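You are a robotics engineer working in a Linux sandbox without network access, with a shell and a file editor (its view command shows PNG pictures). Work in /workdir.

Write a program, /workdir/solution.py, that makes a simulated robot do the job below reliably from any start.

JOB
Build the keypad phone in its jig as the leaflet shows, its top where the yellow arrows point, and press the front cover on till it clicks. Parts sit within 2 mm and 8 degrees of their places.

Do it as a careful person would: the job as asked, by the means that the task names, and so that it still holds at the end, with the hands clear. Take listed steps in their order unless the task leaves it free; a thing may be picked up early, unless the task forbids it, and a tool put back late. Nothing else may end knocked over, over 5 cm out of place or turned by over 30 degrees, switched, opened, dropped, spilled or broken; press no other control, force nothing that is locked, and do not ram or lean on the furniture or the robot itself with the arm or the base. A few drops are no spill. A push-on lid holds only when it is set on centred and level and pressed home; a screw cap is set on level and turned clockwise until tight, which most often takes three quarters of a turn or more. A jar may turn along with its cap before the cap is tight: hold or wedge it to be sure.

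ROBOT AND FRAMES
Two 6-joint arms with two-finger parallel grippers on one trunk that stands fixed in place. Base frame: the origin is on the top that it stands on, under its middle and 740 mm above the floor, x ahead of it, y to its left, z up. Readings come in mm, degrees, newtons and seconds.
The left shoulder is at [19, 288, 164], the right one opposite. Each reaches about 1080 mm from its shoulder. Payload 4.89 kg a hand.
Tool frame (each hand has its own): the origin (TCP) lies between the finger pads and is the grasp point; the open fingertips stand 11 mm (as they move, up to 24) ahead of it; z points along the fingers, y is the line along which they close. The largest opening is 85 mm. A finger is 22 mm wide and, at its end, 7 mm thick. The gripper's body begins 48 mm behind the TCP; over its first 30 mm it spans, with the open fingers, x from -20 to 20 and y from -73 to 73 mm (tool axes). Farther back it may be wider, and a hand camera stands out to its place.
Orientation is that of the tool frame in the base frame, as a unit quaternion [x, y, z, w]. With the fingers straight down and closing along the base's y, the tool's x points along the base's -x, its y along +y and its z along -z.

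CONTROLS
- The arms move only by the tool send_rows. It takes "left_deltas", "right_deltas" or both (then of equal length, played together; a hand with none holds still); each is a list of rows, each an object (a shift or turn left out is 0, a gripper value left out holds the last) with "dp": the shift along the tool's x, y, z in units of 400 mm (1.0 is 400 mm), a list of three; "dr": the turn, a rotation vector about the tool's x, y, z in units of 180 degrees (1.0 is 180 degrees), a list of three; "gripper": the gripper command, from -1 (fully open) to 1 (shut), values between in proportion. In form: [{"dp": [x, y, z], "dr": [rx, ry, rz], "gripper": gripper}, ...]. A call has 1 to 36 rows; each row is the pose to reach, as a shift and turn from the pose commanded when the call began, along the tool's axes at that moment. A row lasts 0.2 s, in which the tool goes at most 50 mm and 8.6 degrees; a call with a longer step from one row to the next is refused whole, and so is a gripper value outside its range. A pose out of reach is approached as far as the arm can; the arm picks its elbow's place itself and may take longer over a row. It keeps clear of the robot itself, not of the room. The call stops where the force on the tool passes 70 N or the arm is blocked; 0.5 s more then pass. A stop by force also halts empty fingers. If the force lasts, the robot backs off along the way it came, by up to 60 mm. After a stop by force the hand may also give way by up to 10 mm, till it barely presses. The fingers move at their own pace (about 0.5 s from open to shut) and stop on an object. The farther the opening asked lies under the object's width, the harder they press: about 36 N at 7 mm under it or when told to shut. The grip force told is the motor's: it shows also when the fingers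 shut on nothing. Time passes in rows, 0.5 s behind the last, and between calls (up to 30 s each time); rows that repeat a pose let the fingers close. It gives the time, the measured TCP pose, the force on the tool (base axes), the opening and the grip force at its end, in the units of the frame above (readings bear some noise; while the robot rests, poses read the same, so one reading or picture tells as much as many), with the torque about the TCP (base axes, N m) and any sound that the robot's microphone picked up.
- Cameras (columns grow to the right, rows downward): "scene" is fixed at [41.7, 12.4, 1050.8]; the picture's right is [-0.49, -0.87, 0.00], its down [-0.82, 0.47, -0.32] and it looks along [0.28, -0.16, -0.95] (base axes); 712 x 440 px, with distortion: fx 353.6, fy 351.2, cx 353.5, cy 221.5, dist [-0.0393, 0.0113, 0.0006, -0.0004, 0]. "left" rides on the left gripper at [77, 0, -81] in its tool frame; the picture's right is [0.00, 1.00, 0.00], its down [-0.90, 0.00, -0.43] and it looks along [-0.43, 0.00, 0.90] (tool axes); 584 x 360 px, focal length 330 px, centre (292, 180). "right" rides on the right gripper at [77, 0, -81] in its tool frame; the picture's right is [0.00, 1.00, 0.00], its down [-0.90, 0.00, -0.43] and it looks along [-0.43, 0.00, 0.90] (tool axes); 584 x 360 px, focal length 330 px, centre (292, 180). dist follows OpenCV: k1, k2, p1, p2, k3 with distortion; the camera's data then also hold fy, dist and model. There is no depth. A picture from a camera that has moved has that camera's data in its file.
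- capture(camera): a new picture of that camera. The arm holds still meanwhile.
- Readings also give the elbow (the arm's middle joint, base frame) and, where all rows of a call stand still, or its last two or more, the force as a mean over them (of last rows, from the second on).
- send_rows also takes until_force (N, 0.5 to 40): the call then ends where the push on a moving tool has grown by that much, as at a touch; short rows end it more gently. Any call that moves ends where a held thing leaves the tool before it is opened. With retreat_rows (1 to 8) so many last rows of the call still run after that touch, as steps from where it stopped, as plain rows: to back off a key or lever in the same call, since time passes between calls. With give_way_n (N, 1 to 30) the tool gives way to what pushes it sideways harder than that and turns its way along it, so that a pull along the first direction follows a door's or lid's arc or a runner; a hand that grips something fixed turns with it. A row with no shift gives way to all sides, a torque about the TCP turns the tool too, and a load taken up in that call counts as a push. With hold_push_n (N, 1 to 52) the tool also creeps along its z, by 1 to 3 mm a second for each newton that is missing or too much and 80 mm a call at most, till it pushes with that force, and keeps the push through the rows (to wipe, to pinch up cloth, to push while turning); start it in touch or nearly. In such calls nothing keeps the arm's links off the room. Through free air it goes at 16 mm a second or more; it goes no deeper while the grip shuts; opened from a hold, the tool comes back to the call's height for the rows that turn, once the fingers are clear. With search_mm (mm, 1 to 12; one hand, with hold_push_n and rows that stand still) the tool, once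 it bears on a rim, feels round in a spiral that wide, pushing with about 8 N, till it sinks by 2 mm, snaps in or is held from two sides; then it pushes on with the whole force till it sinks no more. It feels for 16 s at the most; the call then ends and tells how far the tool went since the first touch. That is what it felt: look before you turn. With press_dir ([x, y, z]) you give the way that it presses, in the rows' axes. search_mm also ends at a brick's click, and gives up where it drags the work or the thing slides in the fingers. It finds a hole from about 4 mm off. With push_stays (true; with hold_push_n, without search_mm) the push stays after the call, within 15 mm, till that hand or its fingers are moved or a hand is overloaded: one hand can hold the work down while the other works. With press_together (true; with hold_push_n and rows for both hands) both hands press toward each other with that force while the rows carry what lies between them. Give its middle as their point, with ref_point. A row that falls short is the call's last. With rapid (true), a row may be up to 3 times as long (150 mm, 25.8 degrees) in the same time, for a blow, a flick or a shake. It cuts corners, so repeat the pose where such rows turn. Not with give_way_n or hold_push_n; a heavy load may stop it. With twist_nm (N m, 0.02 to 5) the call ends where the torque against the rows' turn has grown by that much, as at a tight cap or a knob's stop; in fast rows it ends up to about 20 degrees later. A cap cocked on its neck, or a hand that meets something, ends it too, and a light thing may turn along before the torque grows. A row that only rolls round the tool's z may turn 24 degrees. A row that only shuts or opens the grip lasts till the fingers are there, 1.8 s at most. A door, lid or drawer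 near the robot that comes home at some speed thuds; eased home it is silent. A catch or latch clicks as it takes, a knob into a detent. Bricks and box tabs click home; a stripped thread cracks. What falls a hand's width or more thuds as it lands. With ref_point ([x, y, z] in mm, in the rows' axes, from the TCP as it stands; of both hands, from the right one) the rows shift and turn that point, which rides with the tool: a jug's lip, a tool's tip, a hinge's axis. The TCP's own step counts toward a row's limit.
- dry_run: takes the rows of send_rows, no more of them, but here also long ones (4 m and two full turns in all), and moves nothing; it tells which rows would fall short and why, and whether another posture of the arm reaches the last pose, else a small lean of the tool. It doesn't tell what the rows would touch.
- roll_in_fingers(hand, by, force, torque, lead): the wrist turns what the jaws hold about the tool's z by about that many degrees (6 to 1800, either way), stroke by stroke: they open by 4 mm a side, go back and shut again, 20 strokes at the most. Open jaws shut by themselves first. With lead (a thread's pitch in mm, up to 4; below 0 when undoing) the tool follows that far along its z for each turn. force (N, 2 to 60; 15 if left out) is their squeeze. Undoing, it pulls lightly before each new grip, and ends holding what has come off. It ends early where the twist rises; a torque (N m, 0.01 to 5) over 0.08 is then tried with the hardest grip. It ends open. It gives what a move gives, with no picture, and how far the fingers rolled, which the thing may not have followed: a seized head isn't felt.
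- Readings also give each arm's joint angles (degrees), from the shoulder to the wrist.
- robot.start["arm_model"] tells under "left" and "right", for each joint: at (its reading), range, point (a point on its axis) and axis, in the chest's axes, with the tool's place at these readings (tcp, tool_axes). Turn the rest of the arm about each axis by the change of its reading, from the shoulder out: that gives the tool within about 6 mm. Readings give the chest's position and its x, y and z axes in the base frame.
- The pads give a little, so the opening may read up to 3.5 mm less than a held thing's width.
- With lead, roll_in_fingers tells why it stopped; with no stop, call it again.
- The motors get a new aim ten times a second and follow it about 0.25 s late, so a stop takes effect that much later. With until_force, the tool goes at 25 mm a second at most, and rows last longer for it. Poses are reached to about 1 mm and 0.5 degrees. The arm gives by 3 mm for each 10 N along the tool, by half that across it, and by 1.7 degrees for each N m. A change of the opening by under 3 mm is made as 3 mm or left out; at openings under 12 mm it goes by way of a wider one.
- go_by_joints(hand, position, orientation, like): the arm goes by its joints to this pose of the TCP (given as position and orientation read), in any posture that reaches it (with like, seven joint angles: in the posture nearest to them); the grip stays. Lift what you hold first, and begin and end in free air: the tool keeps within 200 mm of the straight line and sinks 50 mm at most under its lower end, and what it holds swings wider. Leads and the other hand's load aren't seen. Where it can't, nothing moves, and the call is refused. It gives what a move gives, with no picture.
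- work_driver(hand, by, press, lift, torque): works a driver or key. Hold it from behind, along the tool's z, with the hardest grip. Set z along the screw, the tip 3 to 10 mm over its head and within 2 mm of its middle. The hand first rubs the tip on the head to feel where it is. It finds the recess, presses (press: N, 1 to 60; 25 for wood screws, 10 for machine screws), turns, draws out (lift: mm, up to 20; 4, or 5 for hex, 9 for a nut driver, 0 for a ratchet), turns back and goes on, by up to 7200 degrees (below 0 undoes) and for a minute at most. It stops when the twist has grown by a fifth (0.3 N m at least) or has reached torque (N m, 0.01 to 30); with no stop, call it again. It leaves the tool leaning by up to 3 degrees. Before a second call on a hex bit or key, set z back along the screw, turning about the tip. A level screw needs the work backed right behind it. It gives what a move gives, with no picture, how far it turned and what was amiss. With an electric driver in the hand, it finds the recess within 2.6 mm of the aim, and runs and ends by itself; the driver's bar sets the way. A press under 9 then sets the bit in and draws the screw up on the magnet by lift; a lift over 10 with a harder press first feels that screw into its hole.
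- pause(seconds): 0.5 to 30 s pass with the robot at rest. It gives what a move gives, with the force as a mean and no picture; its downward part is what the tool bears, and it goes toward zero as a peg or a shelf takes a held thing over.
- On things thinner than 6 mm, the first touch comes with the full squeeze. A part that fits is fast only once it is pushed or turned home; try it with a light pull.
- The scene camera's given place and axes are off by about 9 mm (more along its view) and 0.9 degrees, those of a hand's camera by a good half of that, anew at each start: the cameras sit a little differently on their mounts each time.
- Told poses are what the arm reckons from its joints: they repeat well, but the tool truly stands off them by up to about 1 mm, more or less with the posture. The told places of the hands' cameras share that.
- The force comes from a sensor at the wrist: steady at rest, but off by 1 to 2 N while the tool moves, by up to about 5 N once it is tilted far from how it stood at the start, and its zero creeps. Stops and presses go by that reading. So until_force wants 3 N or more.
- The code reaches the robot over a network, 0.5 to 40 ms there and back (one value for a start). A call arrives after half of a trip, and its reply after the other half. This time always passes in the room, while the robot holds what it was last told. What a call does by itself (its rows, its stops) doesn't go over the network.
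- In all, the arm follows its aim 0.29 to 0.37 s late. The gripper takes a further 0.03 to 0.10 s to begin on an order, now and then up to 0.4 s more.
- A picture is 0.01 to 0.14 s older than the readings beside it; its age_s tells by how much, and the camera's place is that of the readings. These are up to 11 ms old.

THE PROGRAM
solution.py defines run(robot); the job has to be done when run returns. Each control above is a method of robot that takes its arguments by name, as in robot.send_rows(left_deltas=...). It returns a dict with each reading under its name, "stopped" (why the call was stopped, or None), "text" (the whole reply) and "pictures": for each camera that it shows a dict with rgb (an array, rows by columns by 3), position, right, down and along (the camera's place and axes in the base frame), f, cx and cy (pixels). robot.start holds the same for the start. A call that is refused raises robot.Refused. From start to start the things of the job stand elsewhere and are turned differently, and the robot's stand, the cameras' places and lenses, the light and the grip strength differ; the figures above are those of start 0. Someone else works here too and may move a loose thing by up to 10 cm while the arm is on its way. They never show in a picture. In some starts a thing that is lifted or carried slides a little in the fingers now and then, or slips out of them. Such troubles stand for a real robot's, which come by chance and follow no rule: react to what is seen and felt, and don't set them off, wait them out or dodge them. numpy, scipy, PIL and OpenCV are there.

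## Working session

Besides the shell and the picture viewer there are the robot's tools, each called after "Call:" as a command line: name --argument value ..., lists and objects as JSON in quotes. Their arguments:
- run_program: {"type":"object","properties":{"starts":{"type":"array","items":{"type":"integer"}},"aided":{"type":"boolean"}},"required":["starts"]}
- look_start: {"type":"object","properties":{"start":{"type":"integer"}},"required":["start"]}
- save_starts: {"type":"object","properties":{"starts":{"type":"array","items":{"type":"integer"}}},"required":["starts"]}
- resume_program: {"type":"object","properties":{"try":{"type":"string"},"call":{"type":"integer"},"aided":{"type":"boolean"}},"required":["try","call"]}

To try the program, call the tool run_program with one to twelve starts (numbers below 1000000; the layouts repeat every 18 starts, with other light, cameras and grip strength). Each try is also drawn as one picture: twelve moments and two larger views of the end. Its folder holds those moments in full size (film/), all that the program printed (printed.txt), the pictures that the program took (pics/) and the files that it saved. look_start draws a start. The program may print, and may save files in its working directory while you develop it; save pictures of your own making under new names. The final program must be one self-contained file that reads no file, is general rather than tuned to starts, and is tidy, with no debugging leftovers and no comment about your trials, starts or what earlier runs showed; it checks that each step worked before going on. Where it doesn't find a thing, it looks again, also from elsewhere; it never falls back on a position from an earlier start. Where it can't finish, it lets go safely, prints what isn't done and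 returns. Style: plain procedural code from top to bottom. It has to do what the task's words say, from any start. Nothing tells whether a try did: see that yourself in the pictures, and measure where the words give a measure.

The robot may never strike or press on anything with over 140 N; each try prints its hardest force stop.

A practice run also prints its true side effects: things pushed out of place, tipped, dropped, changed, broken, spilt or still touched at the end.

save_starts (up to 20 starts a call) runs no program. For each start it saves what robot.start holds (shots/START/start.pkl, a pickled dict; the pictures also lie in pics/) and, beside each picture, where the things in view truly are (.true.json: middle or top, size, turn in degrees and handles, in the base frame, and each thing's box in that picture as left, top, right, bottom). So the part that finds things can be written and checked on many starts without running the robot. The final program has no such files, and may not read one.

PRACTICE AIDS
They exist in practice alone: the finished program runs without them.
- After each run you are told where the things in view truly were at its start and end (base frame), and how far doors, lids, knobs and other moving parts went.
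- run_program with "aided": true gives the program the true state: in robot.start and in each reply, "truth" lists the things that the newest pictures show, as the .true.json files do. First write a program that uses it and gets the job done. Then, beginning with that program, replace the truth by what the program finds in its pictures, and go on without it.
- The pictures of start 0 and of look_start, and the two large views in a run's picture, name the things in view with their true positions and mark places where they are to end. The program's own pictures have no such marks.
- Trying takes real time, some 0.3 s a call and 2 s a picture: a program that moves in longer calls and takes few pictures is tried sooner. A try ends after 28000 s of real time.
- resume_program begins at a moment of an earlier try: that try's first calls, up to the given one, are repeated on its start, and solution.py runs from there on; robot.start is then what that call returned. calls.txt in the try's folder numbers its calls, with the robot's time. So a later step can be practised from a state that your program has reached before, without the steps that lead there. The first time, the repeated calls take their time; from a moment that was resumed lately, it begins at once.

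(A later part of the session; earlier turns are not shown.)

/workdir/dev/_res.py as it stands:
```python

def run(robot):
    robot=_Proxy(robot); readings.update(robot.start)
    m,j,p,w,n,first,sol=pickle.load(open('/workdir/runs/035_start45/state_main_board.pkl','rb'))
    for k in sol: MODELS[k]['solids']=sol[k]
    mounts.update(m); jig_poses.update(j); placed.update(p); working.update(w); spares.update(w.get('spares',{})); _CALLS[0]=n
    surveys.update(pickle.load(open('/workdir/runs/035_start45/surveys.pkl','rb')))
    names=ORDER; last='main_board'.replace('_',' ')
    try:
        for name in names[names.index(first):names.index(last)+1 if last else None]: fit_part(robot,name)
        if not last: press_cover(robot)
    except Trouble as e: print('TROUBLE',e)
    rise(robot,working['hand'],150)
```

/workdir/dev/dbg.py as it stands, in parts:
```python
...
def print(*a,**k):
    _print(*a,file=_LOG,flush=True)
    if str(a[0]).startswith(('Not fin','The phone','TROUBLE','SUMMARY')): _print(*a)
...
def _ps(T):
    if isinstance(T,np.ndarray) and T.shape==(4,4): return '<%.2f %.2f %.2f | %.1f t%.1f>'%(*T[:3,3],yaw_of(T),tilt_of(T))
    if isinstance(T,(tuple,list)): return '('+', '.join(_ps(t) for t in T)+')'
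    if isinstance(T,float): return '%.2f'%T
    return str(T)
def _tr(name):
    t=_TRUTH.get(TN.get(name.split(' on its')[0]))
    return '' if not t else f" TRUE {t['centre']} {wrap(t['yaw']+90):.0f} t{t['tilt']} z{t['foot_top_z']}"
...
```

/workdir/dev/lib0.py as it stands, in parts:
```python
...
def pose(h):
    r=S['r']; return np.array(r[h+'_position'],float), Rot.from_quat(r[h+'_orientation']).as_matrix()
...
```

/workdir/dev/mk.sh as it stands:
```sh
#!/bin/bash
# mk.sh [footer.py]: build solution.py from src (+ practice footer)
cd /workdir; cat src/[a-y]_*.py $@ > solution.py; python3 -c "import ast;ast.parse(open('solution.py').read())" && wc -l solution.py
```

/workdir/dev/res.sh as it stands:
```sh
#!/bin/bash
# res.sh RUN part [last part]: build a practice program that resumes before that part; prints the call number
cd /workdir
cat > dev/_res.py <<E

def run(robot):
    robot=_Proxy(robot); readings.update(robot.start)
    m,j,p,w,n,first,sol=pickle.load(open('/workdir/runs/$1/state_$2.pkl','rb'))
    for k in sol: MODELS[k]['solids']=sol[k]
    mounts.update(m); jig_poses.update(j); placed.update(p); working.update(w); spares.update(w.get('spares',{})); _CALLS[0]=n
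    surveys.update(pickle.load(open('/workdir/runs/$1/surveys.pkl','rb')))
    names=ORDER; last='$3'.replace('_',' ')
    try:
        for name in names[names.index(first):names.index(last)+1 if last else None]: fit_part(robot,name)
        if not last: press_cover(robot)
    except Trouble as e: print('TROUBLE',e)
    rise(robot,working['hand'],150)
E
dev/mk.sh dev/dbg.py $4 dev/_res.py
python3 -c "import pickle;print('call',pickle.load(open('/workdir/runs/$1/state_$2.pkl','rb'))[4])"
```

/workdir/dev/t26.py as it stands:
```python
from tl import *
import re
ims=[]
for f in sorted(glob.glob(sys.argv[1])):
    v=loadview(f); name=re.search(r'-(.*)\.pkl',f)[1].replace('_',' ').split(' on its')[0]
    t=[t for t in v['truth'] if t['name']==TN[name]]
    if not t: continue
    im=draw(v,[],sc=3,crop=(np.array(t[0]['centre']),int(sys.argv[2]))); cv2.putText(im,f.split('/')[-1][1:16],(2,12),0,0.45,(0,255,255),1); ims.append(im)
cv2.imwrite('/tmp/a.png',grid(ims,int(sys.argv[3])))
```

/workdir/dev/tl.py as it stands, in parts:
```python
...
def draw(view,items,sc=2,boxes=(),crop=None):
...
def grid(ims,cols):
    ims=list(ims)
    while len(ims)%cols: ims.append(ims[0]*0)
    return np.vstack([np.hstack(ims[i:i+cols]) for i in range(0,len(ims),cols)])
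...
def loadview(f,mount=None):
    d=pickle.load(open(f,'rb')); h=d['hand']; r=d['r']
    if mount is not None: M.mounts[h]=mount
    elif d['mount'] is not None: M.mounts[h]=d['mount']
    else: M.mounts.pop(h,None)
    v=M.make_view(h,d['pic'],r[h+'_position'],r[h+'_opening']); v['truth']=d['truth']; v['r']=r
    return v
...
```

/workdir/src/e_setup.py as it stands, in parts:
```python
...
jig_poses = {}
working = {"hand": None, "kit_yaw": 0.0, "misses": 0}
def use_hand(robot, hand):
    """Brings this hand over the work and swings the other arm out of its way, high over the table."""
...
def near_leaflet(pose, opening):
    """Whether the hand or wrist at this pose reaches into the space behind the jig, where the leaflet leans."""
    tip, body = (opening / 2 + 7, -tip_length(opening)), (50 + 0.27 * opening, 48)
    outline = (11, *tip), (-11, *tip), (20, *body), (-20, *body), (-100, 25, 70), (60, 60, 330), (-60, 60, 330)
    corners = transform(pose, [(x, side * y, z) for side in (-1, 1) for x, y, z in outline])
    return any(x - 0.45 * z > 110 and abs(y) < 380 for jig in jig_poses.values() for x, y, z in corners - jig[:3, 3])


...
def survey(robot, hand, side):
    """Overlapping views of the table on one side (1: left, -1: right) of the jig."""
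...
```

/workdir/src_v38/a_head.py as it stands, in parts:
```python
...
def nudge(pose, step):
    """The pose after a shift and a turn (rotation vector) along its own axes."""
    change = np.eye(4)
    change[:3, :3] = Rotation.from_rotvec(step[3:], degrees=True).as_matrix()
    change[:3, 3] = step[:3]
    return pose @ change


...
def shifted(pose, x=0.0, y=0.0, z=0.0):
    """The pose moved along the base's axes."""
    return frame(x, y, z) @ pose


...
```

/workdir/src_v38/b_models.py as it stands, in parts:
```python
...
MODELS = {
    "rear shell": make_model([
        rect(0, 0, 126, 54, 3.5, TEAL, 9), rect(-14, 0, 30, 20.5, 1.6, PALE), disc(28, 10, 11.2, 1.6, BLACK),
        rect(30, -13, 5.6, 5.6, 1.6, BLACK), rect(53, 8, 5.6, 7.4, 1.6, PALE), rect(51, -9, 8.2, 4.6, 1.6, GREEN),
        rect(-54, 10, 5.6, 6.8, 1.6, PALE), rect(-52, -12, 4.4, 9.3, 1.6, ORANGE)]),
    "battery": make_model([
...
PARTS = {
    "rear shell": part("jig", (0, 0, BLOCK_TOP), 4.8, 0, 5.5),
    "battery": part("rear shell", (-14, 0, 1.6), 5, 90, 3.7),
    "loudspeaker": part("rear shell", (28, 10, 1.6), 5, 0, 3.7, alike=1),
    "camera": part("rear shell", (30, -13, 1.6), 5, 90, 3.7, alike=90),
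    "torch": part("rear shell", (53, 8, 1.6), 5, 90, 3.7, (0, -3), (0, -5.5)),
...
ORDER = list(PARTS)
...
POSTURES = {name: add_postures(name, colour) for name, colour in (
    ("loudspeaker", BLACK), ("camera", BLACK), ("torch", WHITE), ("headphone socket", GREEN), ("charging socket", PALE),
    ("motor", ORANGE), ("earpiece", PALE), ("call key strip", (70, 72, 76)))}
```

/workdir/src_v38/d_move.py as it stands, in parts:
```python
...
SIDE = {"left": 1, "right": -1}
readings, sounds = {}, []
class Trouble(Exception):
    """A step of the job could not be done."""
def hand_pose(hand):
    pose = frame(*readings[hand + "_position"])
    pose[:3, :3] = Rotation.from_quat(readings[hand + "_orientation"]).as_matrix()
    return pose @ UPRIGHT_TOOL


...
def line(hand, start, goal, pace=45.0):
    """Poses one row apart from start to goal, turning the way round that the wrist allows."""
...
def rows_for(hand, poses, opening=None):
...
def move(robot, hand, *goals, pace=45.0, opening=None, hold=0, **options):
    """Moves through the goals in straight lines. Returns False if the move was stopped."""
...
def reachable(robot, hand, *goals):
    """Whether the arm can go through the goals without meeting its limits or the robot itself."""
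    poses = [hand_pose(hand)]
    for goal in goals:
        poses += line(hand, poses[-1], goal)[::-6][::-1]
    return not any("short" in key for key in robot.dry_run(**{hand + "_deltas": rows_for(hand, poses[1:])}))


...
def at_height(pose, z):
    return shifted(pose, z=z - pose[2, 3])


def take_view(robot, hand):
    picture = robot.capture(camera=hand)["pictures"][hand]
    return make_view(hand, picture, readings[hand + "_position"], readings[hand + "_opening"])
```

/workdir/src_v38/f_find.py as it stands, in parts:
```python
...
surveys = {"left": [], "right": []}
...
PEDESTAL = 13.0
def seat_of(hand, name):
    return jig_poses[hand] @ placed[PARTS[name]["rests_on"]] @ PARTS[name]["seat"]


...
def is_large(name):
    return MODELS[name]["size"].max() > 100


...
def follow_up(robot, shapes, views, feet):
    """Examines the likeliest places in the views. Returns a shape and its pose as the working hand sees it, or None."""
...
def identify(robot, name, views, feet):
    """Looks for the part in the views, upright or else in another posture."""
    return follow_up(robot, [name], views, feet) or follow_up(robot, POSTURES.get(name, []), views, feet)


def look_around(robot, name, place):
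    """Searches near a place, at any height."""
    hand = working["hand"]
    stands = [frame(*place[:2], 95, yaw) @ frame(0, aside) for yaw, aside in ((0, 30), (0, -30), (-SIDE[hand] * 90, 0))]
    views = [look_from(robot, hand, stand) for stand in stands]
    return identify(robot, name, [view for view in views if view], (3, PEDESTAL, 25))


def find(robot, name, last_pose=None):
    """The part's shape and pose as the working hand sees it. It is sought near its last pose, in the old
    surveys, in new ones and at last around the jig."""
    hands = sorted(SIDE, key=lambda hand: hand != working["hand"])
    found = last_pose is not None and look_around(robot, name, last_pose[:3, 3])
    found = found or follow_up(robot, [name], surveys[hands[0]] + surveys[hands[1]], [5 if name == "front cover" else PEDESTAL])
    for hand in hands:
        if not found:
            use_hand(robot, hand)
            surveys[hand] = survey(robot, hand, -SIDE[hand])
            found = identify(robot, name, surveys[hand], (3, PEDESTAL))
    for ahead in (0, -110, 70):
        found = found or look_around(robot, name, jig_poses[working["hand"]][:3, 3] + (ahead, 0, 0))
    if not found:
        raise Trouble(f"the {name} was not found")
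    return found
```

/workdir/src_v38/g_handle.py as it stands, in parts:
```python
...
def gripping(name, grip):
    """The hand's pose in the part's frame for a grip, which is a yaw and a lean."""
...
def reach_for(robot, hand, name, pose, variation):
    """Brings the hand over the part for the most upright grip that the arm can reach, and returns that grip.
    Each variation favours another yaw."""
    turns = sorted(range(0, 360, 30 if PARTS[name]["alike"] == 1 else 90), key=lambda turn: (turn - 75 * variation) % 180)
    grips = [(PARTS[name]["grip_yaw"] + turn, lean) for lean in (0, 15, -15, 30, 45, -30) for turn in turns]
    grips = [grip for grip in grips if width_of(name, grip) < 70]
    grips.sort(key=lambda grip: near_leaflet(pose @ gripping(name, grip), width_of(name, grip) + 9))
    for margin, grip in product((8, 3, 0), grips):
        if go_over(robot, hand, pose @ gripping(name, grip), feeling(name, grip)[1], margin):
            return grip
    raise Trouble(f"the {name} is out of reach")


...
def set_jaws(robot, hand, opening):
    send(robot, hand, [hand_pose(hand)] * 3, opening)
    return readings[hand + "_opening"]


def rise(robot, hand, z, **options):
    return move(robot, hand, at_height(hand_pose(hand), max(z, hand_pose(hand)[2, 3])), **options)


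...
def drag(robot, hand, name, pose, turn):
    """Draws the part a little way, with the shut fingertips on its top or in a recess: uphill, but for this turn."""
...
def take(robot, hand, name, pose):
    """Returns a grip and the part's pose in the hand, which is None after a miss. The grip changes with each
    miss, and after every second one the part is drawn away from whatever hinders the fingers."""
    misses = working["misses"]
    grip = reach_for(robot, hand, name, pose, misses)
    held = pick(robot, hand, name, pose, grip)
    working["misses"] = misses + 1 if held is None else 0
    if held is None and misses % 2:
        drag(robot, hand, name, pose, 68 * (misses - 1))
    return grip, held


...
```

```bash
cd /workdir; awk '/----------- earpiece/,0' runs/040_start70/log.txt | cut -c1-200 | grep -v 'refine:\|reach_for' | sed -n 8,30p; cd dev; python3 t26.py '../runs/040_start65/v0[78][0-9]_examine-head*' 300 5; cp /tmp/a.png /tmp/b.png; python3 t26.py '../runs/040_start70/v1[2-3][0-9]_*-earp*' 200 7; python3 -c "
import cv2,numpy as np
a=cv2.imread('/tmp/a.png');b=cv2.imread('/tmp/b.png')[:600]
w=max(a.shape[1],b.shape[1]);p=lambda x:np.pad(x,((0,0),(0,w-x.shape[1]),(0,0)))
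cv2.imwrite('/tmp/a.png',np.vstack([p(b),p(a[:400])]))"
```

```text
[622 v119] grasp True 14.1 
[622 v118] pick <-4.28 0.00 -24.72 | 0.0 t0.1> opening 14.1 f 17.9  TRUE [263.0, -388.0, 15.0] -9 t0 z[13.0, 17.0]
      ! call 625 {'stopped': 'stopped in row 14 (left hand): the held thing left the tool; the commanded '} ([ 381.2 -100.4   70.7]) [[0.1, -0.5, -0.2]]
[632 v120] examine earpiece guess <376.92 -100.31 31.00 | -1.1 t0.0> -> None  TRUE [365.0, -146.0, 10.0] -145 t180 z[8.0, 12.0]
[648 v127] best_fit (0.68, <365.60 -146.52 9.20 | 34.6 t0.0>) 
[648 v125] examine earpiece on its back guess <364.35 -144.06 13.00 | 34.9 t0.0> -> None  TRUE [365.0, -146.0, 10.0] -145 t180 z[8.0, 12.0]
[655 v127] examine earpiece on its side guess <321.53 -98.75 3.00 | -0.9 t0.0> -> None  TRUE [365.0, -146.0, 10.0] -145 t180 z[8.0, 12.0]
[663 v129] examine earpiece on its side guess <302.48 -108.79 13.00 | 0.2 t0.0> -> None  TRUE [365.0, -146.0, 10.0] -145 t180 z[8.0, 12.0]
[663 v122] look_around None  TRUE [365.0, -146.0, 10.0] -145 t180 z[8.0, 12.0]
[671 v131] examine earpiece guess <263.96 -388.46 13.00 | -6.6 t0.0> -> None 
[678 v135] best_fit (0.30, <274.96 -328.45 34.16 | -24.0 t11.9>) 
[678 v133] examine earpiece guess <286.43 -338.46 13.00 | -6.3 t0.0> -> None 
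[684 v137] best_fit (0.20, <278.30 -291.96 46.42 | -10.8 t20.3>) 
[684 v135] examine earpiece guess <278.19 -310.94 13.00 | -95.5 t0.0> -> None 
[701 v137] survey ('left', 5) 
[707 v144] best_fit (0.41, <286.31 -310.84 13.04 | -86.0 t22.5>) 
[707 v142] examine earpiece guess <286.00 -312.23 13.00 | -88.9 t0.0> -> None 
[713 v146] best_fit (0.38, <250.75 -327.78 48.19 | -98.8 t0.0>) 
[713 v144] examine earpiece guess <286.38 -338.39 13.00 | -7.3 t0.0> -> None 
[719 v148] best_fit (0.20, <275.64 -302.91 -52.75 | 146.5 t0.0>) 
[719 v146] examine earpiece guess <286.33 -356.93 3.00 | 69.4 t0.0> -> None 
[751 v148] examine earpiece on its side guess <88.32 -480.00 3.00 | -59.2 t0.0> -> None 
[761 v148] examine earpiece on its side guess <256.22 -313.13 13.00 | -8.0 t0.0> -> None 
```

View /tmp/a.png

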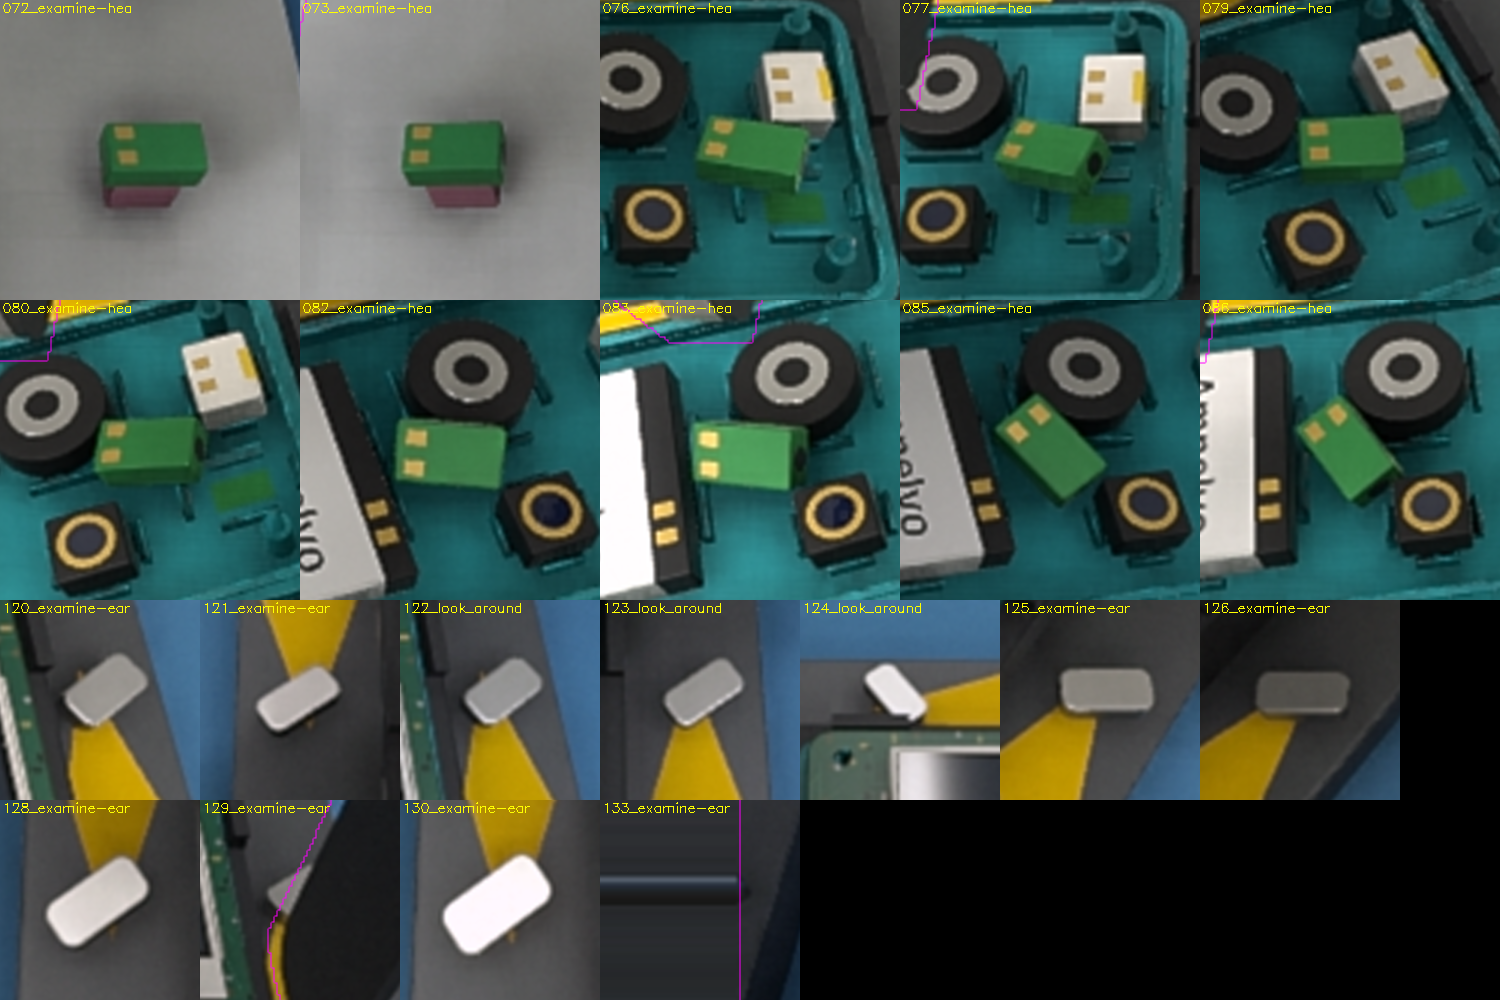

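```bash
cd /workdir; awk '/----------- loudspeaker/,/----------- camera/' runs/039_start63/log.txt | cut -c1-170 | head -24; cd dev; cat > t39.py <<'E'
from tl import *
ims=[]
for f in sorted(glob.glob(sys.argv[1])):
    v=loadview(f); ims.append(draw(v,[],1))
cv2.imwrite('/tmp/a.png',grid(ims,min(len(ims),3)))
E
python3 t39.py '../runs/039_start63/*pick-loud*'
```

```text
[242] ----------- loudspeaker
[245 v48] look_at_support <-0.32 0.42 22.00 | -0.2 t0.0> 
[270 v51] best_fit (0.93, <119.67 318.12 12.90 | -3.2 t0.0>) 
[270 v49] examine loudspeaker guess <119.92 317.67 13.00 | 3.2 t0.0> -> <119.67 318.12 12.90 | 2.8 t0.0>  TRUE [120.0, 318.0, 16.0] 3 t0 z[13.0, 18.0]
[387 v51] reach_for (300, 45) 
[392 v51] feel_top loudspeaker -0.04 F [-1.7, -4.2, -0.1] TRUE [120.0, 318.0, 16.0] 3 t0 z[13.0, 18.0] 
      ! call 393 {'right hand out of reach, approached as far as the arm can': "row 1 (row 1: the arm would meet the robot's body; short by 6.0 mm and 0.0 "} ([124.4 310.
      ! call 394 {'right hand out of reach, approached as far as the arm can': "row 1 (row 1: the arm would meet the robot's body; short by 10.0 mm and 1.0"} ([124.4 310.
      refine: hand-frame shift [-0.11  1.43] yaw -11.3 q 0.12
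[395 v51] pick None opening 26.6 f 0.0  TRUE [115.0, 315.0, 16.0] 2 t0 z[13.0, 18.0]
[421 v54] best_fit (0.94, <115.04 315.17 13.03 | 2.0 t0.0>) 
[421 v52] examine loudspeaker guess <119.67 318.12 12.90 | 2.8 t0.0> -> <115.04 315.17 13.03 | 3.0 t0.0>  TRUE [115.0, 315.0, 16.0] 2 t0 z[13.0, 18.0]
[526 v54] reach_for (300, 45) 
[531 v54] feel_top loudspeaker -0.37 F [-1.5, -4.0, 0.6] TRUE [115.0, 315.0, 16.0] 2 t0 z[13.0, 18.0] 
      ! call 533 {'right hand out of reach, approached as far as the arm can': "row 1 (row 1: the arm would meet the robot's body; short by 3.0 mm and 1.0 "} ([120.2 307.
      refine: hand-frame shift [-0.07  0.05] yaw 0.5 q 0.95
      ! call 535 {'right hand out of reach, approached as far as the arm can': "row 2 (row 2: the arm would meet the robot's body; short by 6.0 mm and 1.0 "} ([120.2 306.
      ! call 537 {'right hand out of reach, approached as far as the arm can': "row 1 (row 1: the arm would meet the robot's body; short by 4.0 mm and 1.0 "} ([120.3 306.
      ! call 538 {'right hand out of reach, approached as far as the arm can': "row 1 (row 1: the arm would meet the robot's body; short by 4.0 mm and 1.0 "} ([120.3 306.
      ! call 539 {'right hand out of reach, approached as far as the arm can': "row 1 (row 1: the arm would meet the robot's body; short by 4.0 mm and 1.0 "} ([120.3 306.
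      ! call 540 {'right hand out of reach, approached as far as the arm can': "row 1 (row 1: the arm would meet the robot's body; short by 4.0 mm and 1.0 "} ([120.3 306.
      ! call 541 {'right hand out of reach, approached as far as the arm can': "row 1 (row 1: the arm would meet the robot's body; short by 4.0 mm and 1.0 "} ([120.3 306.
      ! call 542 {'right hand out of reach, approached as far as the arm can': "row 1 (row 1: the arm would meet the robot's body; short by 4.0 mm and 1.0 "} ([120.3 306.
      ! call 543 {'right hand out of reach, approached as far as the arm can': "row 1 (row 1: the arm would meet the robot's body; short by 4.0 mm and 1.0 "} ([120.3 306.
```

View /tmp/a.png

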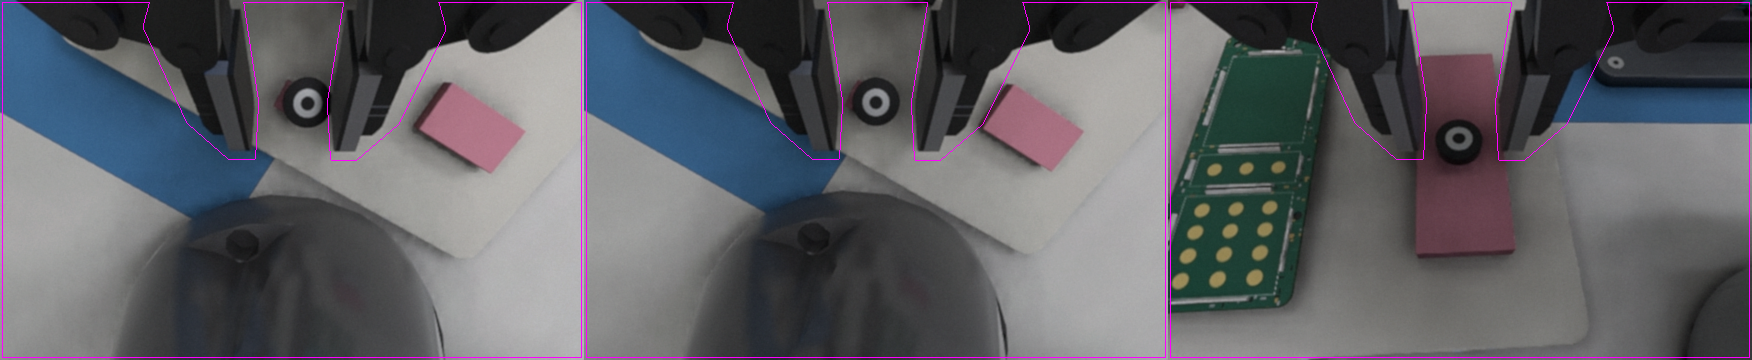

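```bash
cd /workdir; cp -r src src_v40; python3 - <<'E'
def sub(p,a,b):
    s=open(p).read(); assert s.count(a)==1,(p,a); open(p,'w').write(s.replace(a,b))
sub('src/g_handle.py','''    """Brings the hand over the part for the most upright grip that the arm can reach, and returns that grip.
    Each variation favours another yaw."""
    turns = sorted(range(0, 360, 30 if PARTS[name]["alike"] == 1 else 90), key=lambda turn: (turn - 75 * variation) % 180)
    grips = [(PARTS[name]["grip_yaw"] + turn, lean) for lean in (0, 15, -15, 30, 45, -30) for turn in turns]
''','''    """Brings the hand over the part for the most upright grip that the arm can reach, and returns that grip.
    Each variation favours another yaw; some lean the hand, since the pads' corners fit into narrower gaps."""
    turns = sorted(range(0, 360, 30 if PARTS[name]["alike"] == 1 else 90), key=lambda turn: (turn - 75 * variation) % 180)
    leans = (45, 30, 0) if variation % 4 > 1 and not is_large(name) else (0, 15, -15, 30, 45, -30, 60)
    grips = [(PARTS[name]["grip_yaw"] + turn, lean) for lean in leans for turn in turns]
''')
sub('src/g_handle.py','''    miss, and after every second one the part is drawn away from whatever hinders the fingers."""''','''    miss, and when all have failed the part is drawn away from whatever hinders the fingers."""''')
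sub('src/g_handle.py','''    if held is None and misses % 2:
        drag(robot, hand, name, pose, 68 * (misses - 1))''','''    if held is None and misses % 4 == 3:
        drag(robot, hand, name, pose, 136 * (misses // 4))''')
s=open('src/f_find.py').read()
old=s[s.index('def find(robot'):]
new='''def find(robot, name, last_pose=None):
    """The part's shape and pose as the working hand sees it. It is sought near its last pose, in the old
    surveys, in new ones and around the jig; then all over again, content with a less clear sight of it."""
    for _ in range(3):
        hands, foot = sorted(SIDE, key=lambda hand: hand != working["hand"]), 5 if name == "front cover" else PEDESTAL
        found = last_pose is not None and look_around(robot, name, last_pose[:3, 3])
        found = found or follow_up(robot, [name], surveys[hands[0]] + surveys[hands[1]], [foot])
        for hand in hands:
            if not found:
                use_hand(robot, hand)
                surveys[hand] = survey(robot, hand, -SIDE[hand])
                found = identify(robot, name, surveys[hand], (3, PEDESTAL))
        for ahead in (0, -110, 70):
            found = found or look_around(robot, name, jig_poses[working["hand"]][:3, 3] + (ahead, 0, 0))
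        if found:
            return found
        for shape in [name] + POSTURES.get(name, []):
            MODELS[shape]["sure"] *= 0.87
    raise Trouble(f"the {name} was not found")


'''
open('src/f_find.py','w').write(s.replace(old,new))
E
cat > dev/drop3.py <<'E'

# drop every small part once near the end of its carry
_carry=carry; _DROPPED=set()
SKIP=('rear shell','main board','front cover')
def carry(robot,hand,name,held,target):
    if name in _DROPPED or name not in ORDER or name in SKIP or np.abs(target-seat_of(hand,name)).max()>1e-6: return _carry(robot,hand,name,held,target)
    _DROPPED.add(name)
    rng=np.random.default_rng(int(abs(hand_pose(hand)[0,3])*1000))
    above = at_height(target, seat_of(hand, name)[2, 3] + 14) @ np.linalg.inv(held)
    rise(robot,hand,above[2,3],pace=12); a=hand_pose(hand); way=line(hand,a,above,2); p=way[-1-int(rng.uniform(2,20))]
    lean=rng.uniform(0,50) if name in POSTURES else rng.uniform(0,12)
    p=nudge(p,[0,0,0,0,lean,0])
    if near_leaflet(p,40) or not reachable(robot,hand,p): p=nudge(p,[0,0,0,0,-lean,0]); lean=0
    p=shifted(p,*((way[-1]@held)[:3,3]*[0,0,1]-(p@held)[:3,3]*[0,0,1]+[0,0,1.5]))
    move(robot,hand,p,hold=1); w=readings[hand+'_opening']; set_jaws(robot,hand,w+10); take_view(robot,hand)
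    print('      DROPPED lean %.0f'%lean,_tr(name)); move(robot,hand,shifted(nudge(p,[0,0,0,0,-lean,0]),z=5))
    return False
E
dev/res.sh 039_start63 loudspeaker loudspeaker
```

```text
1367 solution.py
call 242
```

Call:
resume_program --try "runs/039_start63" --call 242 --aided true

```text
start 63: the program ran to its end; ended at 350 s after 204 calls; force stops 0; side effects: none; picture: runs/041_start63/film.png
truly, at the start (base frame, mm): rear shell middle [95.0, 121.0, 19.0], turned -87.0 degrees; flat battery middle [56.0, 290.0, 16.0], turned -87.0 degrees; torch lamp middle [187.0, 171.0, 16.0], turned -87.0 degrees; headphone socket middle [185.0, 221.0, 16.0], turned -87.0 degrees; charging socket middle [182.0, 271.0, 16.0], turned -87.0 degrees; main board middle [91.0, 201.0, 14.0], turned -87.0 degrees; display middle [141.0, -218.0, 15.0], turned -87.0 degrees; call key strip middle [145.0, -279.0, 16.0], turned -87.0 degrees; number keypad middle [216.0, -213.0, 16.0], turned -87.0 degrees; front cover middle [171.0, -136.0, 10.0], turned -87.0 degrees; leaflet middle [479.0, 104.0, 133.0], turned -84.0 degrees; parts board middle [195.0, -196.0, 7.0], turned -87.0 degrees
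truly, at the end (base frame, mm): rear shell middle [222.0, 0.0, 28.0], turned -90.0 degrees; flat battery middle [208.0, 1.0, 26.0], turned -90.0 degrees; round loudspeaker middle [250.0, 10.0, 26.0], turned -89.0 degrees; square camera middle [122.0, 273.0, 16.0], turned -87.0 degrees; torch lamp middle [187.0, 171.0, 16.0], turned -87.0 degrees; headphone socket middle [185.0, 221.0, 16.0], turned -87.0 degrees; charging socket middle [182.0, 271.0, 16.0], turned -87.0 degrees; vibration motor middle [180.0, 321.0, 16.0], turned -87.0 degrees; main board middle [91.0, 201.0, 14.0], turned -87.0 degrees; display middle [141.0, -218.0, 15.0], turned -87.0 degrees; call key strip middle [145.0, -279.0, 16.0], turned -87.0 degrees; number keypad middle [216.0, -213.0, 16.0], turned -87.0 degrees; front cover middle [171.0, -136.0, 10.0], turned -87.0 degrees; parts board middle [195.0, -196.0, 7.0], turned -87.0 degrees; leaflet middle [479.0, 104.0, 133.0], turned -84.0 degrees; parts board middle [115.0, 213.0, 7.0], turned -87.0 degrees
```

```bash
cd /workdir; cat runs/041*/log.txt | cut -c1-200 | grep -v best_fit | head -40;  dev/res.sh 040_start65 headphone_socket headphone_socket
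```

```text
[242] ----------- loudspeaker
[245 v0] look_at_support <-0.32 0.31 22.00 | 0.2 t0.0> 
[270 v1] examine loudspeaker guess <119.92 317.67 13.00 | 3.2 t0.0> -> <119.79 317.77 13.28 | 3.5 t0.0>  TRUE [120.0, 318.0, 16.0] 3 t0 z[13.0, 18.0]
[387 v3] reach_for (300, 45) 
[392 v3] feel_top loudspeaker -0.42 F [-1.2, -3.3, 0.1] TRUE [120.0, 318.0, 16.0] 3 t0 z[13.0, 18.0] 
      ! call 394 {'right hand out of reach, approached as far as the arm can': "row 1 (row 1: the arm would meet the robot's body; short by 4.0 mm and 1.0 "} ([124.5 310.   48.3]) [[-1.3, -4.2, -0.9]]
      refine: hand-frame shift [-0.07  0.06] yaw 0.7 q 0.95
[397 v4] lower err [-0.24  0.09  0.07] yaw -0.07 F [-1.5, -4.2, -0.9] 
[397 v4] straddle 0 over 0.1 
[399 v4] grasp True 17.8 
[399 v3] pick <11.72 0.00 -24.60 | 67.9 t45.2> opening 17.8 f 19.1  TRUE [119.0, 318.0, 16.0] 3 t0 z[13.0, 19.0]
      ! call 401 {'right hand out of reach, approached as far as the arm can': "row 1 (row 1: the arm would meet the robot's body; short by 6.0 mm and 0.0 "} ([124.4 310.1  40.5]) [[-1.7, -4.0, -1.0]]
[405 v5] set_down <97.90 113.70 50.10 | -58.6 t45.0> 
[411 v5] examine loudspeaker guess <92.67 121.17 13.00 | 2.4 t0.0> -> <92.71 121.25 12.95 | 2.5 t0.0>  TRUE [93.0, 121.0, 16.0] 3 t0 z[13.0, 18.0]
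[413 v7] reach_for (0, 0) 
[416 v7] feel_top loudspeaker -0.08 F [0.1, 0.6, 1.4] TRUE [93.0, 121.0, 16.0] 3 t0 z[13.0, 18.0] 
      refine: hand-frame shift [0.34 0.04] yaw 1.0 q 0.96
[422 v8] lower err [-0.15  0.11 -0.68] yaw -0.01 F [-0.3, 0.4, 1.0] 
[422 v8] straddle 0 over -0.7 
[424 v8] grasp True 17.8 
[424 v7] pick <0.25 0.00 -24.93 | 0.0 t0.2> opening 17.8 f 18.9  TRUE [93.0, 122.0, 16.0] 3 t0 z[13.0, 19.0]
[428 v10] has_slid False (0.00, 0.99) opening 17.8 at <247.78 11.85 38.37 | -0.8 t0.1> TRUE [247.0, 12.0, 41.0] -1 t1 z[38.0, 44.0] 
[433 v10] lower err [ 0.71 -0.21  1.77] yaw 0.14 F [-0.8, -1.9, 2.3] 
[438 v10] feel_top loudspeaker -0.23 F [-0.4, 0.6, 1.1] TRUE [250.0, 11.0, 26.0] 1 t0 z[23.0, 29.0] 
[439 v10] press_home loudspeaker True 
[445 v10] examine loudspeaker guess <249.54 10.21 23.50 | 0.1 t0.0> -> <250.20 10.30 23.62 | 0.0 t0.0>  TRUE [250.0, 10.0, 26.0] 1 t0 z[24.0, 29.0]
[445 v12] note_placed loudspeaker err [ 0.66  0.09  0.12  0.    0.   -0.09] 
[445 v0] fit_part =========== loudspeaker done  TRUE [250.0, 10.0, 26.0] 1 t0 z[24.0, 29.0]
1367 solution.py
call 346
```

```bash
cd /workdir; cat > dev/_p.py <<'E'

_rf=reach_for
def reach_for(robot,hand,name,pose,variation):
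    g=_rf(robot,hand,name,pose,variation); print('AT',_ps(hand_pose(hand)),readings[hand+'_opening'])
    for grip in ((300,45),(300,60),(330,45),(330,60),(270,45),(270,60)):
        goal=pose@gripping(name,(grip[0],grip[1]))
        around = [shifted(goal, x, y, z) for z in (0, 20) for x in (-8, 8) for y in (-8, 8)]
        for tag,ps in (('around',[at_height(goal,68),goal]+around),('up',[at_height(goal,68),goal]+[shifted(goal,z=z) for z in (3,6,12,20,30)])):
            r=robot.dry_run(**{hand+'_deltas':rows_for(hand,ps)})
            print(grip,tag,{k:str(v)[:330] for k,v in r.items() if k not in('text','pictures','truth')})
    raise Trouble('x')
E
dev/res.sh 039_start63 loudspeaker loudspeaker dev/_p.py
```

```text
1378 solution.py
call 242
```

Call:
resume_program --try "runs/039_start63" --call 242 --aided true

```text
start 63: the program ran to its end; ended at 279 s after 158 calls; force stops 0; side effects: none; picture: runs/042_start63/film.png
truly, at the start (base frame, mm): rear shell middle [95.0, 121.0, 19.0], turned -87.0 degrees; flat battery middle [56.0, 290.0, 16.0], turned -87.0 degrees; torch lamp middle [187.0, 171.0, 16.0], turned -87.0 degrees; headphone socket middle [185.0, 221.0, 16.0], turned -87.0 degrees; charging socket middle [182.0, 271.0, 16.0], turned -87.0 degrees; main board middle [91.0, 201.0, 14.0], turned -87.0 degrees; display middle [141.0, -218.0, 15.0], turned -87.0 degrees; call key strip middle [145.0, -279.0, 16.0], turned -87.0 degrees; number keypad middle [216.0, -213.0, 16.0], turned -87.0 degrees; front cover middle [171.0, -136.0, 10.0], turned -87.0 degrees; leaflet middle [479.0, 104.0, 133.0], turned -84.0 degrees; parts board middle [195.0, -196.0, 7.0], turned -87.0 degrees
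truly, at the end (base frame, mm): rear shell middle [222.0, 0.0, 28.0], turned -90.0 degrees; flat battery middle [208.0, 1.0, 26.0], turned -90.0 degrees; round loudspeaker middle [120.0, 318.0, 16.0], turned -87.0 degrees; square camera middle [122.0, 273.0, 16.0], turned -87.0 degrees; torch lamp middle [187.0, 171.0, 16.0], turned -87.0 degrees; headphone socket middle [185.0, 221.0, 16.0], turned -87.0 degrees; charging socket middle [182.0, 271.0, 16.0], turned -87.0 degrees; main board middle [91.0, 201.0, 14.0], turned -87.0 degrees; display middle [141.0, -218.0, 15.0], turned -87.0 degrees; call key strip middle [145.0, -279.0, 16.0], turned -87.0 degrees; number keypad middle [216.0, -213.0, 16.0], turned -87.0 degrees; front cover middle [171.0, -136.0, 10.0], turned -87.0 degrees; parts board middle [115.0, 213.0, 7.0], turned -87.0 degrees; leaflet middle [479.0, 104.0, 133.0], turned -84.0 degrees
TROUBLE x
```

```bash
cd /workdir; cat runs/042*/log.txt | cut -c1-600 | tail -15
```

```text
[387 v3] reach_for (300, 45) 
AT <124.60 310.20 67.50 | -56.3 t45.1> 0.0
(300, 45) around {'stopped': 'None', 'right hand would fall short': "row 4, 8 (row 4: the arm would meet the robot's body; short by 7.0 mm and 0.0 degrees; no clear posture reaches the last pose from here; it does with the tool turned by [-5.0, -12.0, -7.0] degrees about the base axes)"}
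(300, 45) up {'stopped': 'None', 'every row is in reach': ''}
(300, 60) around {'stopped': 'None', 'right hand would fall short': "row 4, 8 (row 4: the arm would meet the robot's body; short by 5.0 mm and 0.0 degrees; another posture of the arm reaches the last pose)"}
(300, 60) up {'stopped': 'None', 'every row is in reach': ''}
(330, 45) around {'stopped': 'None', 'right hand would fall short': "row 4, 8 (row 4: the arm would meet the robot's body; short by 7.0 mm and 0.0 degrees; no clear posture reaches the last pose from here; it does with the tool turned by [-9.0, 5.0, 11.0] degrees about the base axes)"}
(330, 45) up {'stopped': 'None', 'every row is in reach': ''}
(330, 60) around {'stopped': 'None', 'right hand would fall short': "row 4, 8 (row 4: the arm would meet the robot's body; short by 5.0 mm and 0.0 degrees; another posture of the arm reaches the last pose)"}
(330, 60) up {'stopped': 'None', 'every row is in reach': ''}
(270, 45) around {'stopped': 'None', 'right hand would fall short': "row 4, 7, 8 (row 4: the arm would meet the robot's body; short by 7.0 mm and 0.0 degrees; no clear posture reaches the last pose from here; it does with the tool turned by [1.0, -11.0, -11.0] degrees about the base axes)"}
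(270, 45) up {'stopped': 'None', 'every row is in reach': ''}
(270, 60) around {'stopped': 'None', 'right hand would fall short': "row 4, 8 (row 4: the arm would meet the robot's body; short by 5.0 mm and 0.0 degrees; another posture of the arm reaches the last pose)"}
(270, 60) up {'stopped': 'None', 'every row is in reach': ''}
TROUBLE x
```

```bash
cd /workdir; dev/res.sh 040_start65 headphone_socket headphone_socket
```

```text
1367 solution.py
call 346
```

Call:
resume_program --try "runs/040_start65" --call 1400 --aided true

```text
start 65: the program ran to its end; ended at 2261 s after 509 calls; force stops 0; side effects: none; picture: runs/043_start65/film.png
truly, at the start (base frame, mm): rear shell middle [262.0, 169.0, 19.0], turned -87.0 degrees; flat battery middle [222.0, 337.0, 16.0], turned -87.0 degrees; round loudspeaker middle [286.0, 366.0, 16.0], turned -87.0 degrees; torch lamp middle [354.0, 219.0, 16.0], turned -87.0 degrees; headphone socket middle [351.0, 269.0, 16.0], turned -87.0 degrees; main board middle [257.0, 249.0, 14.0], turned -87.0 degrees; display middle [275.0, -267.0, 15.0], turned -88.0 degrees; earpiece middle [352.0, -327.0, 15.0], turned -88.0 degrees; call key strip middle [277.0, -329.0, 16.0], turned -88.0 degrees; number keypad middle [350.0, -265.0, 16.0], turned -88.0 degrees; front cover middle [377.0, -167.0, 10.0], turned 118.0 degrees; leaflet middle [592.0, -65.0, 133.0], turned -80.0 degrees; parts board middle [329.0, -247.0, 7.0], turned -88.0 degrees
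truly, at the end (base frame, mm): rear shell middle [322.0, 0.0, 28.0], turned -90.0 degrees; flat battery middle [308.0, 0.0, 26.0], turned -90.0 degrees; round loudspeaker middle [359.0, 15.0, 28.0], turned -78.0 degrees; square camera middle [352.0, -12.0, 26.0], turned -87.0 degrees; torch lamp middle [376.0, 9.0, 26.0], turned -89.0 degrees; headphone socket middle [373.0, -9.0, 26.0], turned -89.0 degrees; main board middle [257.0, 249.0, 14.0], turned -87.0 degrees; display middle [275.0, -267.0, 15.0], turned -88.0 degrees; earpiece middle [352.0, -327.0, 15.0], turned -88.0 degrees; call key strip middle [277.0, -329.0, 16.0], turned -88.0 degrees; number keypad middle [350.0, -265.0, 16.0], turned -88.0 degrees; front cover middle [377.0, -167.0, 10.0], turned 118.0 degrees; leaflet middle [592.0, -65.0, 133.0], turned -80.0 degrees; parts board middle [329.0, -247.0, 7.0], turned -88.0 degrees; parts board middle [282.0, 260.0, 7.0], turned -87.0 degrees
```

```bash
cd /workdir; python3 dev/st.py 'runs/043*'; cat runs/043*/log.txt | cut -c1-170 | grep -v 'best_fit\|refine:\|lower err' | tail -42
```

```text
043_start65 FAIL  | headphone socket: unseen unseen unseen survey unseen unseen unseen unseen unseen unseen survey unseen unseen around G NOPICK G NOPICK G45) aside G NOPICK G NOPICK G45) aside G NOPICK G NOPICK G45) aside G h1.77 h1.67 h0.07
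[653 v58] straddle None over 4.4 
[653 v57] pick None opening 9.7 f 0.0  TRUE [341.0, -1.0, 28.0] -64 t44 z[23.0, 33.0]
[659 v58] examine headphone socket guess <340.24 -2.41 27.60 | -59.4 t19.2> -> <338.97 -2.82 25.88 | -51.8 t0.0>  TRUE [340.0, -2.0, 28.0] -63 t40 z[24.0, 33.0]
[662 v60] reach_for (270, 45) 
[665 v60] feel_top headphone socket -0.92 F [-3.5, 0.8, 3.1] TRUE [341.0, -2.0, 27.0] -61 t18 z[23.0, 32.0] 
[688 v61] straddle -7 over -1.8 
[690 v61] grasp True 14.0 
[690 v60] pick <16.99 0.00 -23.51 | 90.0 t45.0> opening 14.0 f 16.6  TRUE [341.0, -3.0, 27.0] -63 t17 z[23.0, 31.0]
[696 v62] set_down <339.10 -4.70 68.90 | -152.2 t45.2> 
[703 v62] examine headphone socket guess <343.14 -2.24 23.70 | -61.7 t0.0> -> <338.78 -3.51 24.32 | -64.4 t0.0>  TRUE [341.0, -2.0, 28.0] -61 t63 z[24.0, 33.0]
[705 v64] reach_for (90, 0) 
[708 v64] feel_top headphone socket 3.35 F [-0.8, -0.3, 2.0] TRUE [341.0, -2.0, 28.0] -61 t64 z[23.0, 33.0] 
[723 v65] straddle None over 3.2 
[723 v64] pick None opening 18.9 f 0.1  TRUE [341.0, -2.0, 28.0] -61 t64 z[23.0, 33.0]
[729 v65] examine headphone socket guess <338.78 -3.51 24.32 | -64.4 t0.0> -> <338.93 -3.50 24.00 | -62.9 t0.0>  TRUE [341.0, -2.0, 28.0] -61 t64 z[24.0, 33.0]
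[731 v67] reach_for (180, 0) 
[734 v67] feel_top headphone socket 1.17 F [-1.5, -0.3, 2.2] TRUE [342.0, -3.0, 27.0] -61 t16 z[23.0, 31.0] 
[754 v68] straddle None over 3.2 
[754 v67] pick None opening 8.9 f 0.1  TRUE [342.0, -3.0, 27.0] -61 t16 z[23.0, 31.0]
[760 v68] examine headphone socket guess <338.93 -3.50 24.00 | -62.9 t0.0> -> <341.15 -3.01 24.99 | -58.3 t0.0>  TRUE [342.0, -3.0, 27.0] -61 t16 z[24.0, 31.0]
[763 v70] reach_for (270, 45) 
[766 v70] feel_top headphone socket -0.24 F [-3.9, 0.7, 2.7] TRUE [342.0, -3.0, 27.0] -61 t16 z[23.0, 31.0] 
[788 v71] straddle -7 over -1.7 
[790 v71] grasp True 14.0 
[790 v70] pick <17.40 0.00 -23.53 | 90.0 t45.0> opening 14.0 f 18.8  TRUE [342.0, -3.0, 27.0] -62 t16 z[23.0, 31.0]
[796 v72] set_down <339.20 -4.50 66.30 | -151.3 t45.1> 
[803 v72] examine headphone socket guess <342.80 -1.99 23.70 | -60.5 t0.0> -> <342.29 -1.77 25.31 | -58.6 t0.0>  TRUE [343.0, -2.0, 28.0] -63 t22 z[24.0, 32.0]
[805 v74] reach_for (90, 0) 
[808 v74] feel_top headphone socket 0.66 F [-1.5, 0.1, 2.1] TRUE [343.0, -2.0, 28.0] -63 t17 z[24.0, 31.0] 
[815 v75] straddle 0 over 1.3 
[817 v75] grasp True 14.0 
[817 v74] pick <2.17 0.00 -27.33 | -90.0 t0.2> opening 14.0 f 15.4  TRUE [342.0, -2.0, 27.0] -63 t19 z[23.0, 31.0]
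[821 v77] has_slid False (-0.25, 0.81) opening 14.0 at <375.91 -7.26 37.76 | -1.0 t0.2> TRUE [376.0, -6.0, 39.0] -5 t19 z[35.0, 43.0] 
[829 v77] feel_top headphone socket 1.77 F [-1.2, 0.3, 2.3] TRUE [374.0, -8.0, 27.0] -4 t15 z[23.0, 31.0] 
[830 v77] press_home headphone socket False 
[836 v77] examine headphone socket guess <373.67 -8.52 23.70 | 0.1 t0.0> -> <373.39 -8.48 25.13 | -1.1 t0.0>  TRUE [374.0, -8.0, 27.0] -4 t16 z[24.0, 31.0]
[841 v79] feel_top headphone socket 1.67 F [-0.9, 0.2, 2.1] TRUE [374.0, -8.0, 27.0] -4 t15 z[23.0, 31.0] 
[847 v79] feel_top headphone socket 0.07 F [-1.4, 0.2, 2.3] TRUE [373.0, -9.0, 26.0] 1 t0 z[23.0, 29.0] 
[848 v79] press_home headphone socket True 
[854 v79] examine headphone socket guess <373.67 -8.52 23.70 | 0.1 t0.0> -> <373.11 -8.95 24.23 | -0.1 t0.0>  TRUE [373.0, -9.0, 26.0] 1 t0 z[24.0, 29.0]
[854 v81] note_placed headphone socket err [-0.56 -0.44  0.53  0.    0.   -0.27] 
[854 v0] fit_part =========== headphone socket done  TRUE [373.0, -9.0, 26.0] 1 t0 z[24.0, 29.0]
```

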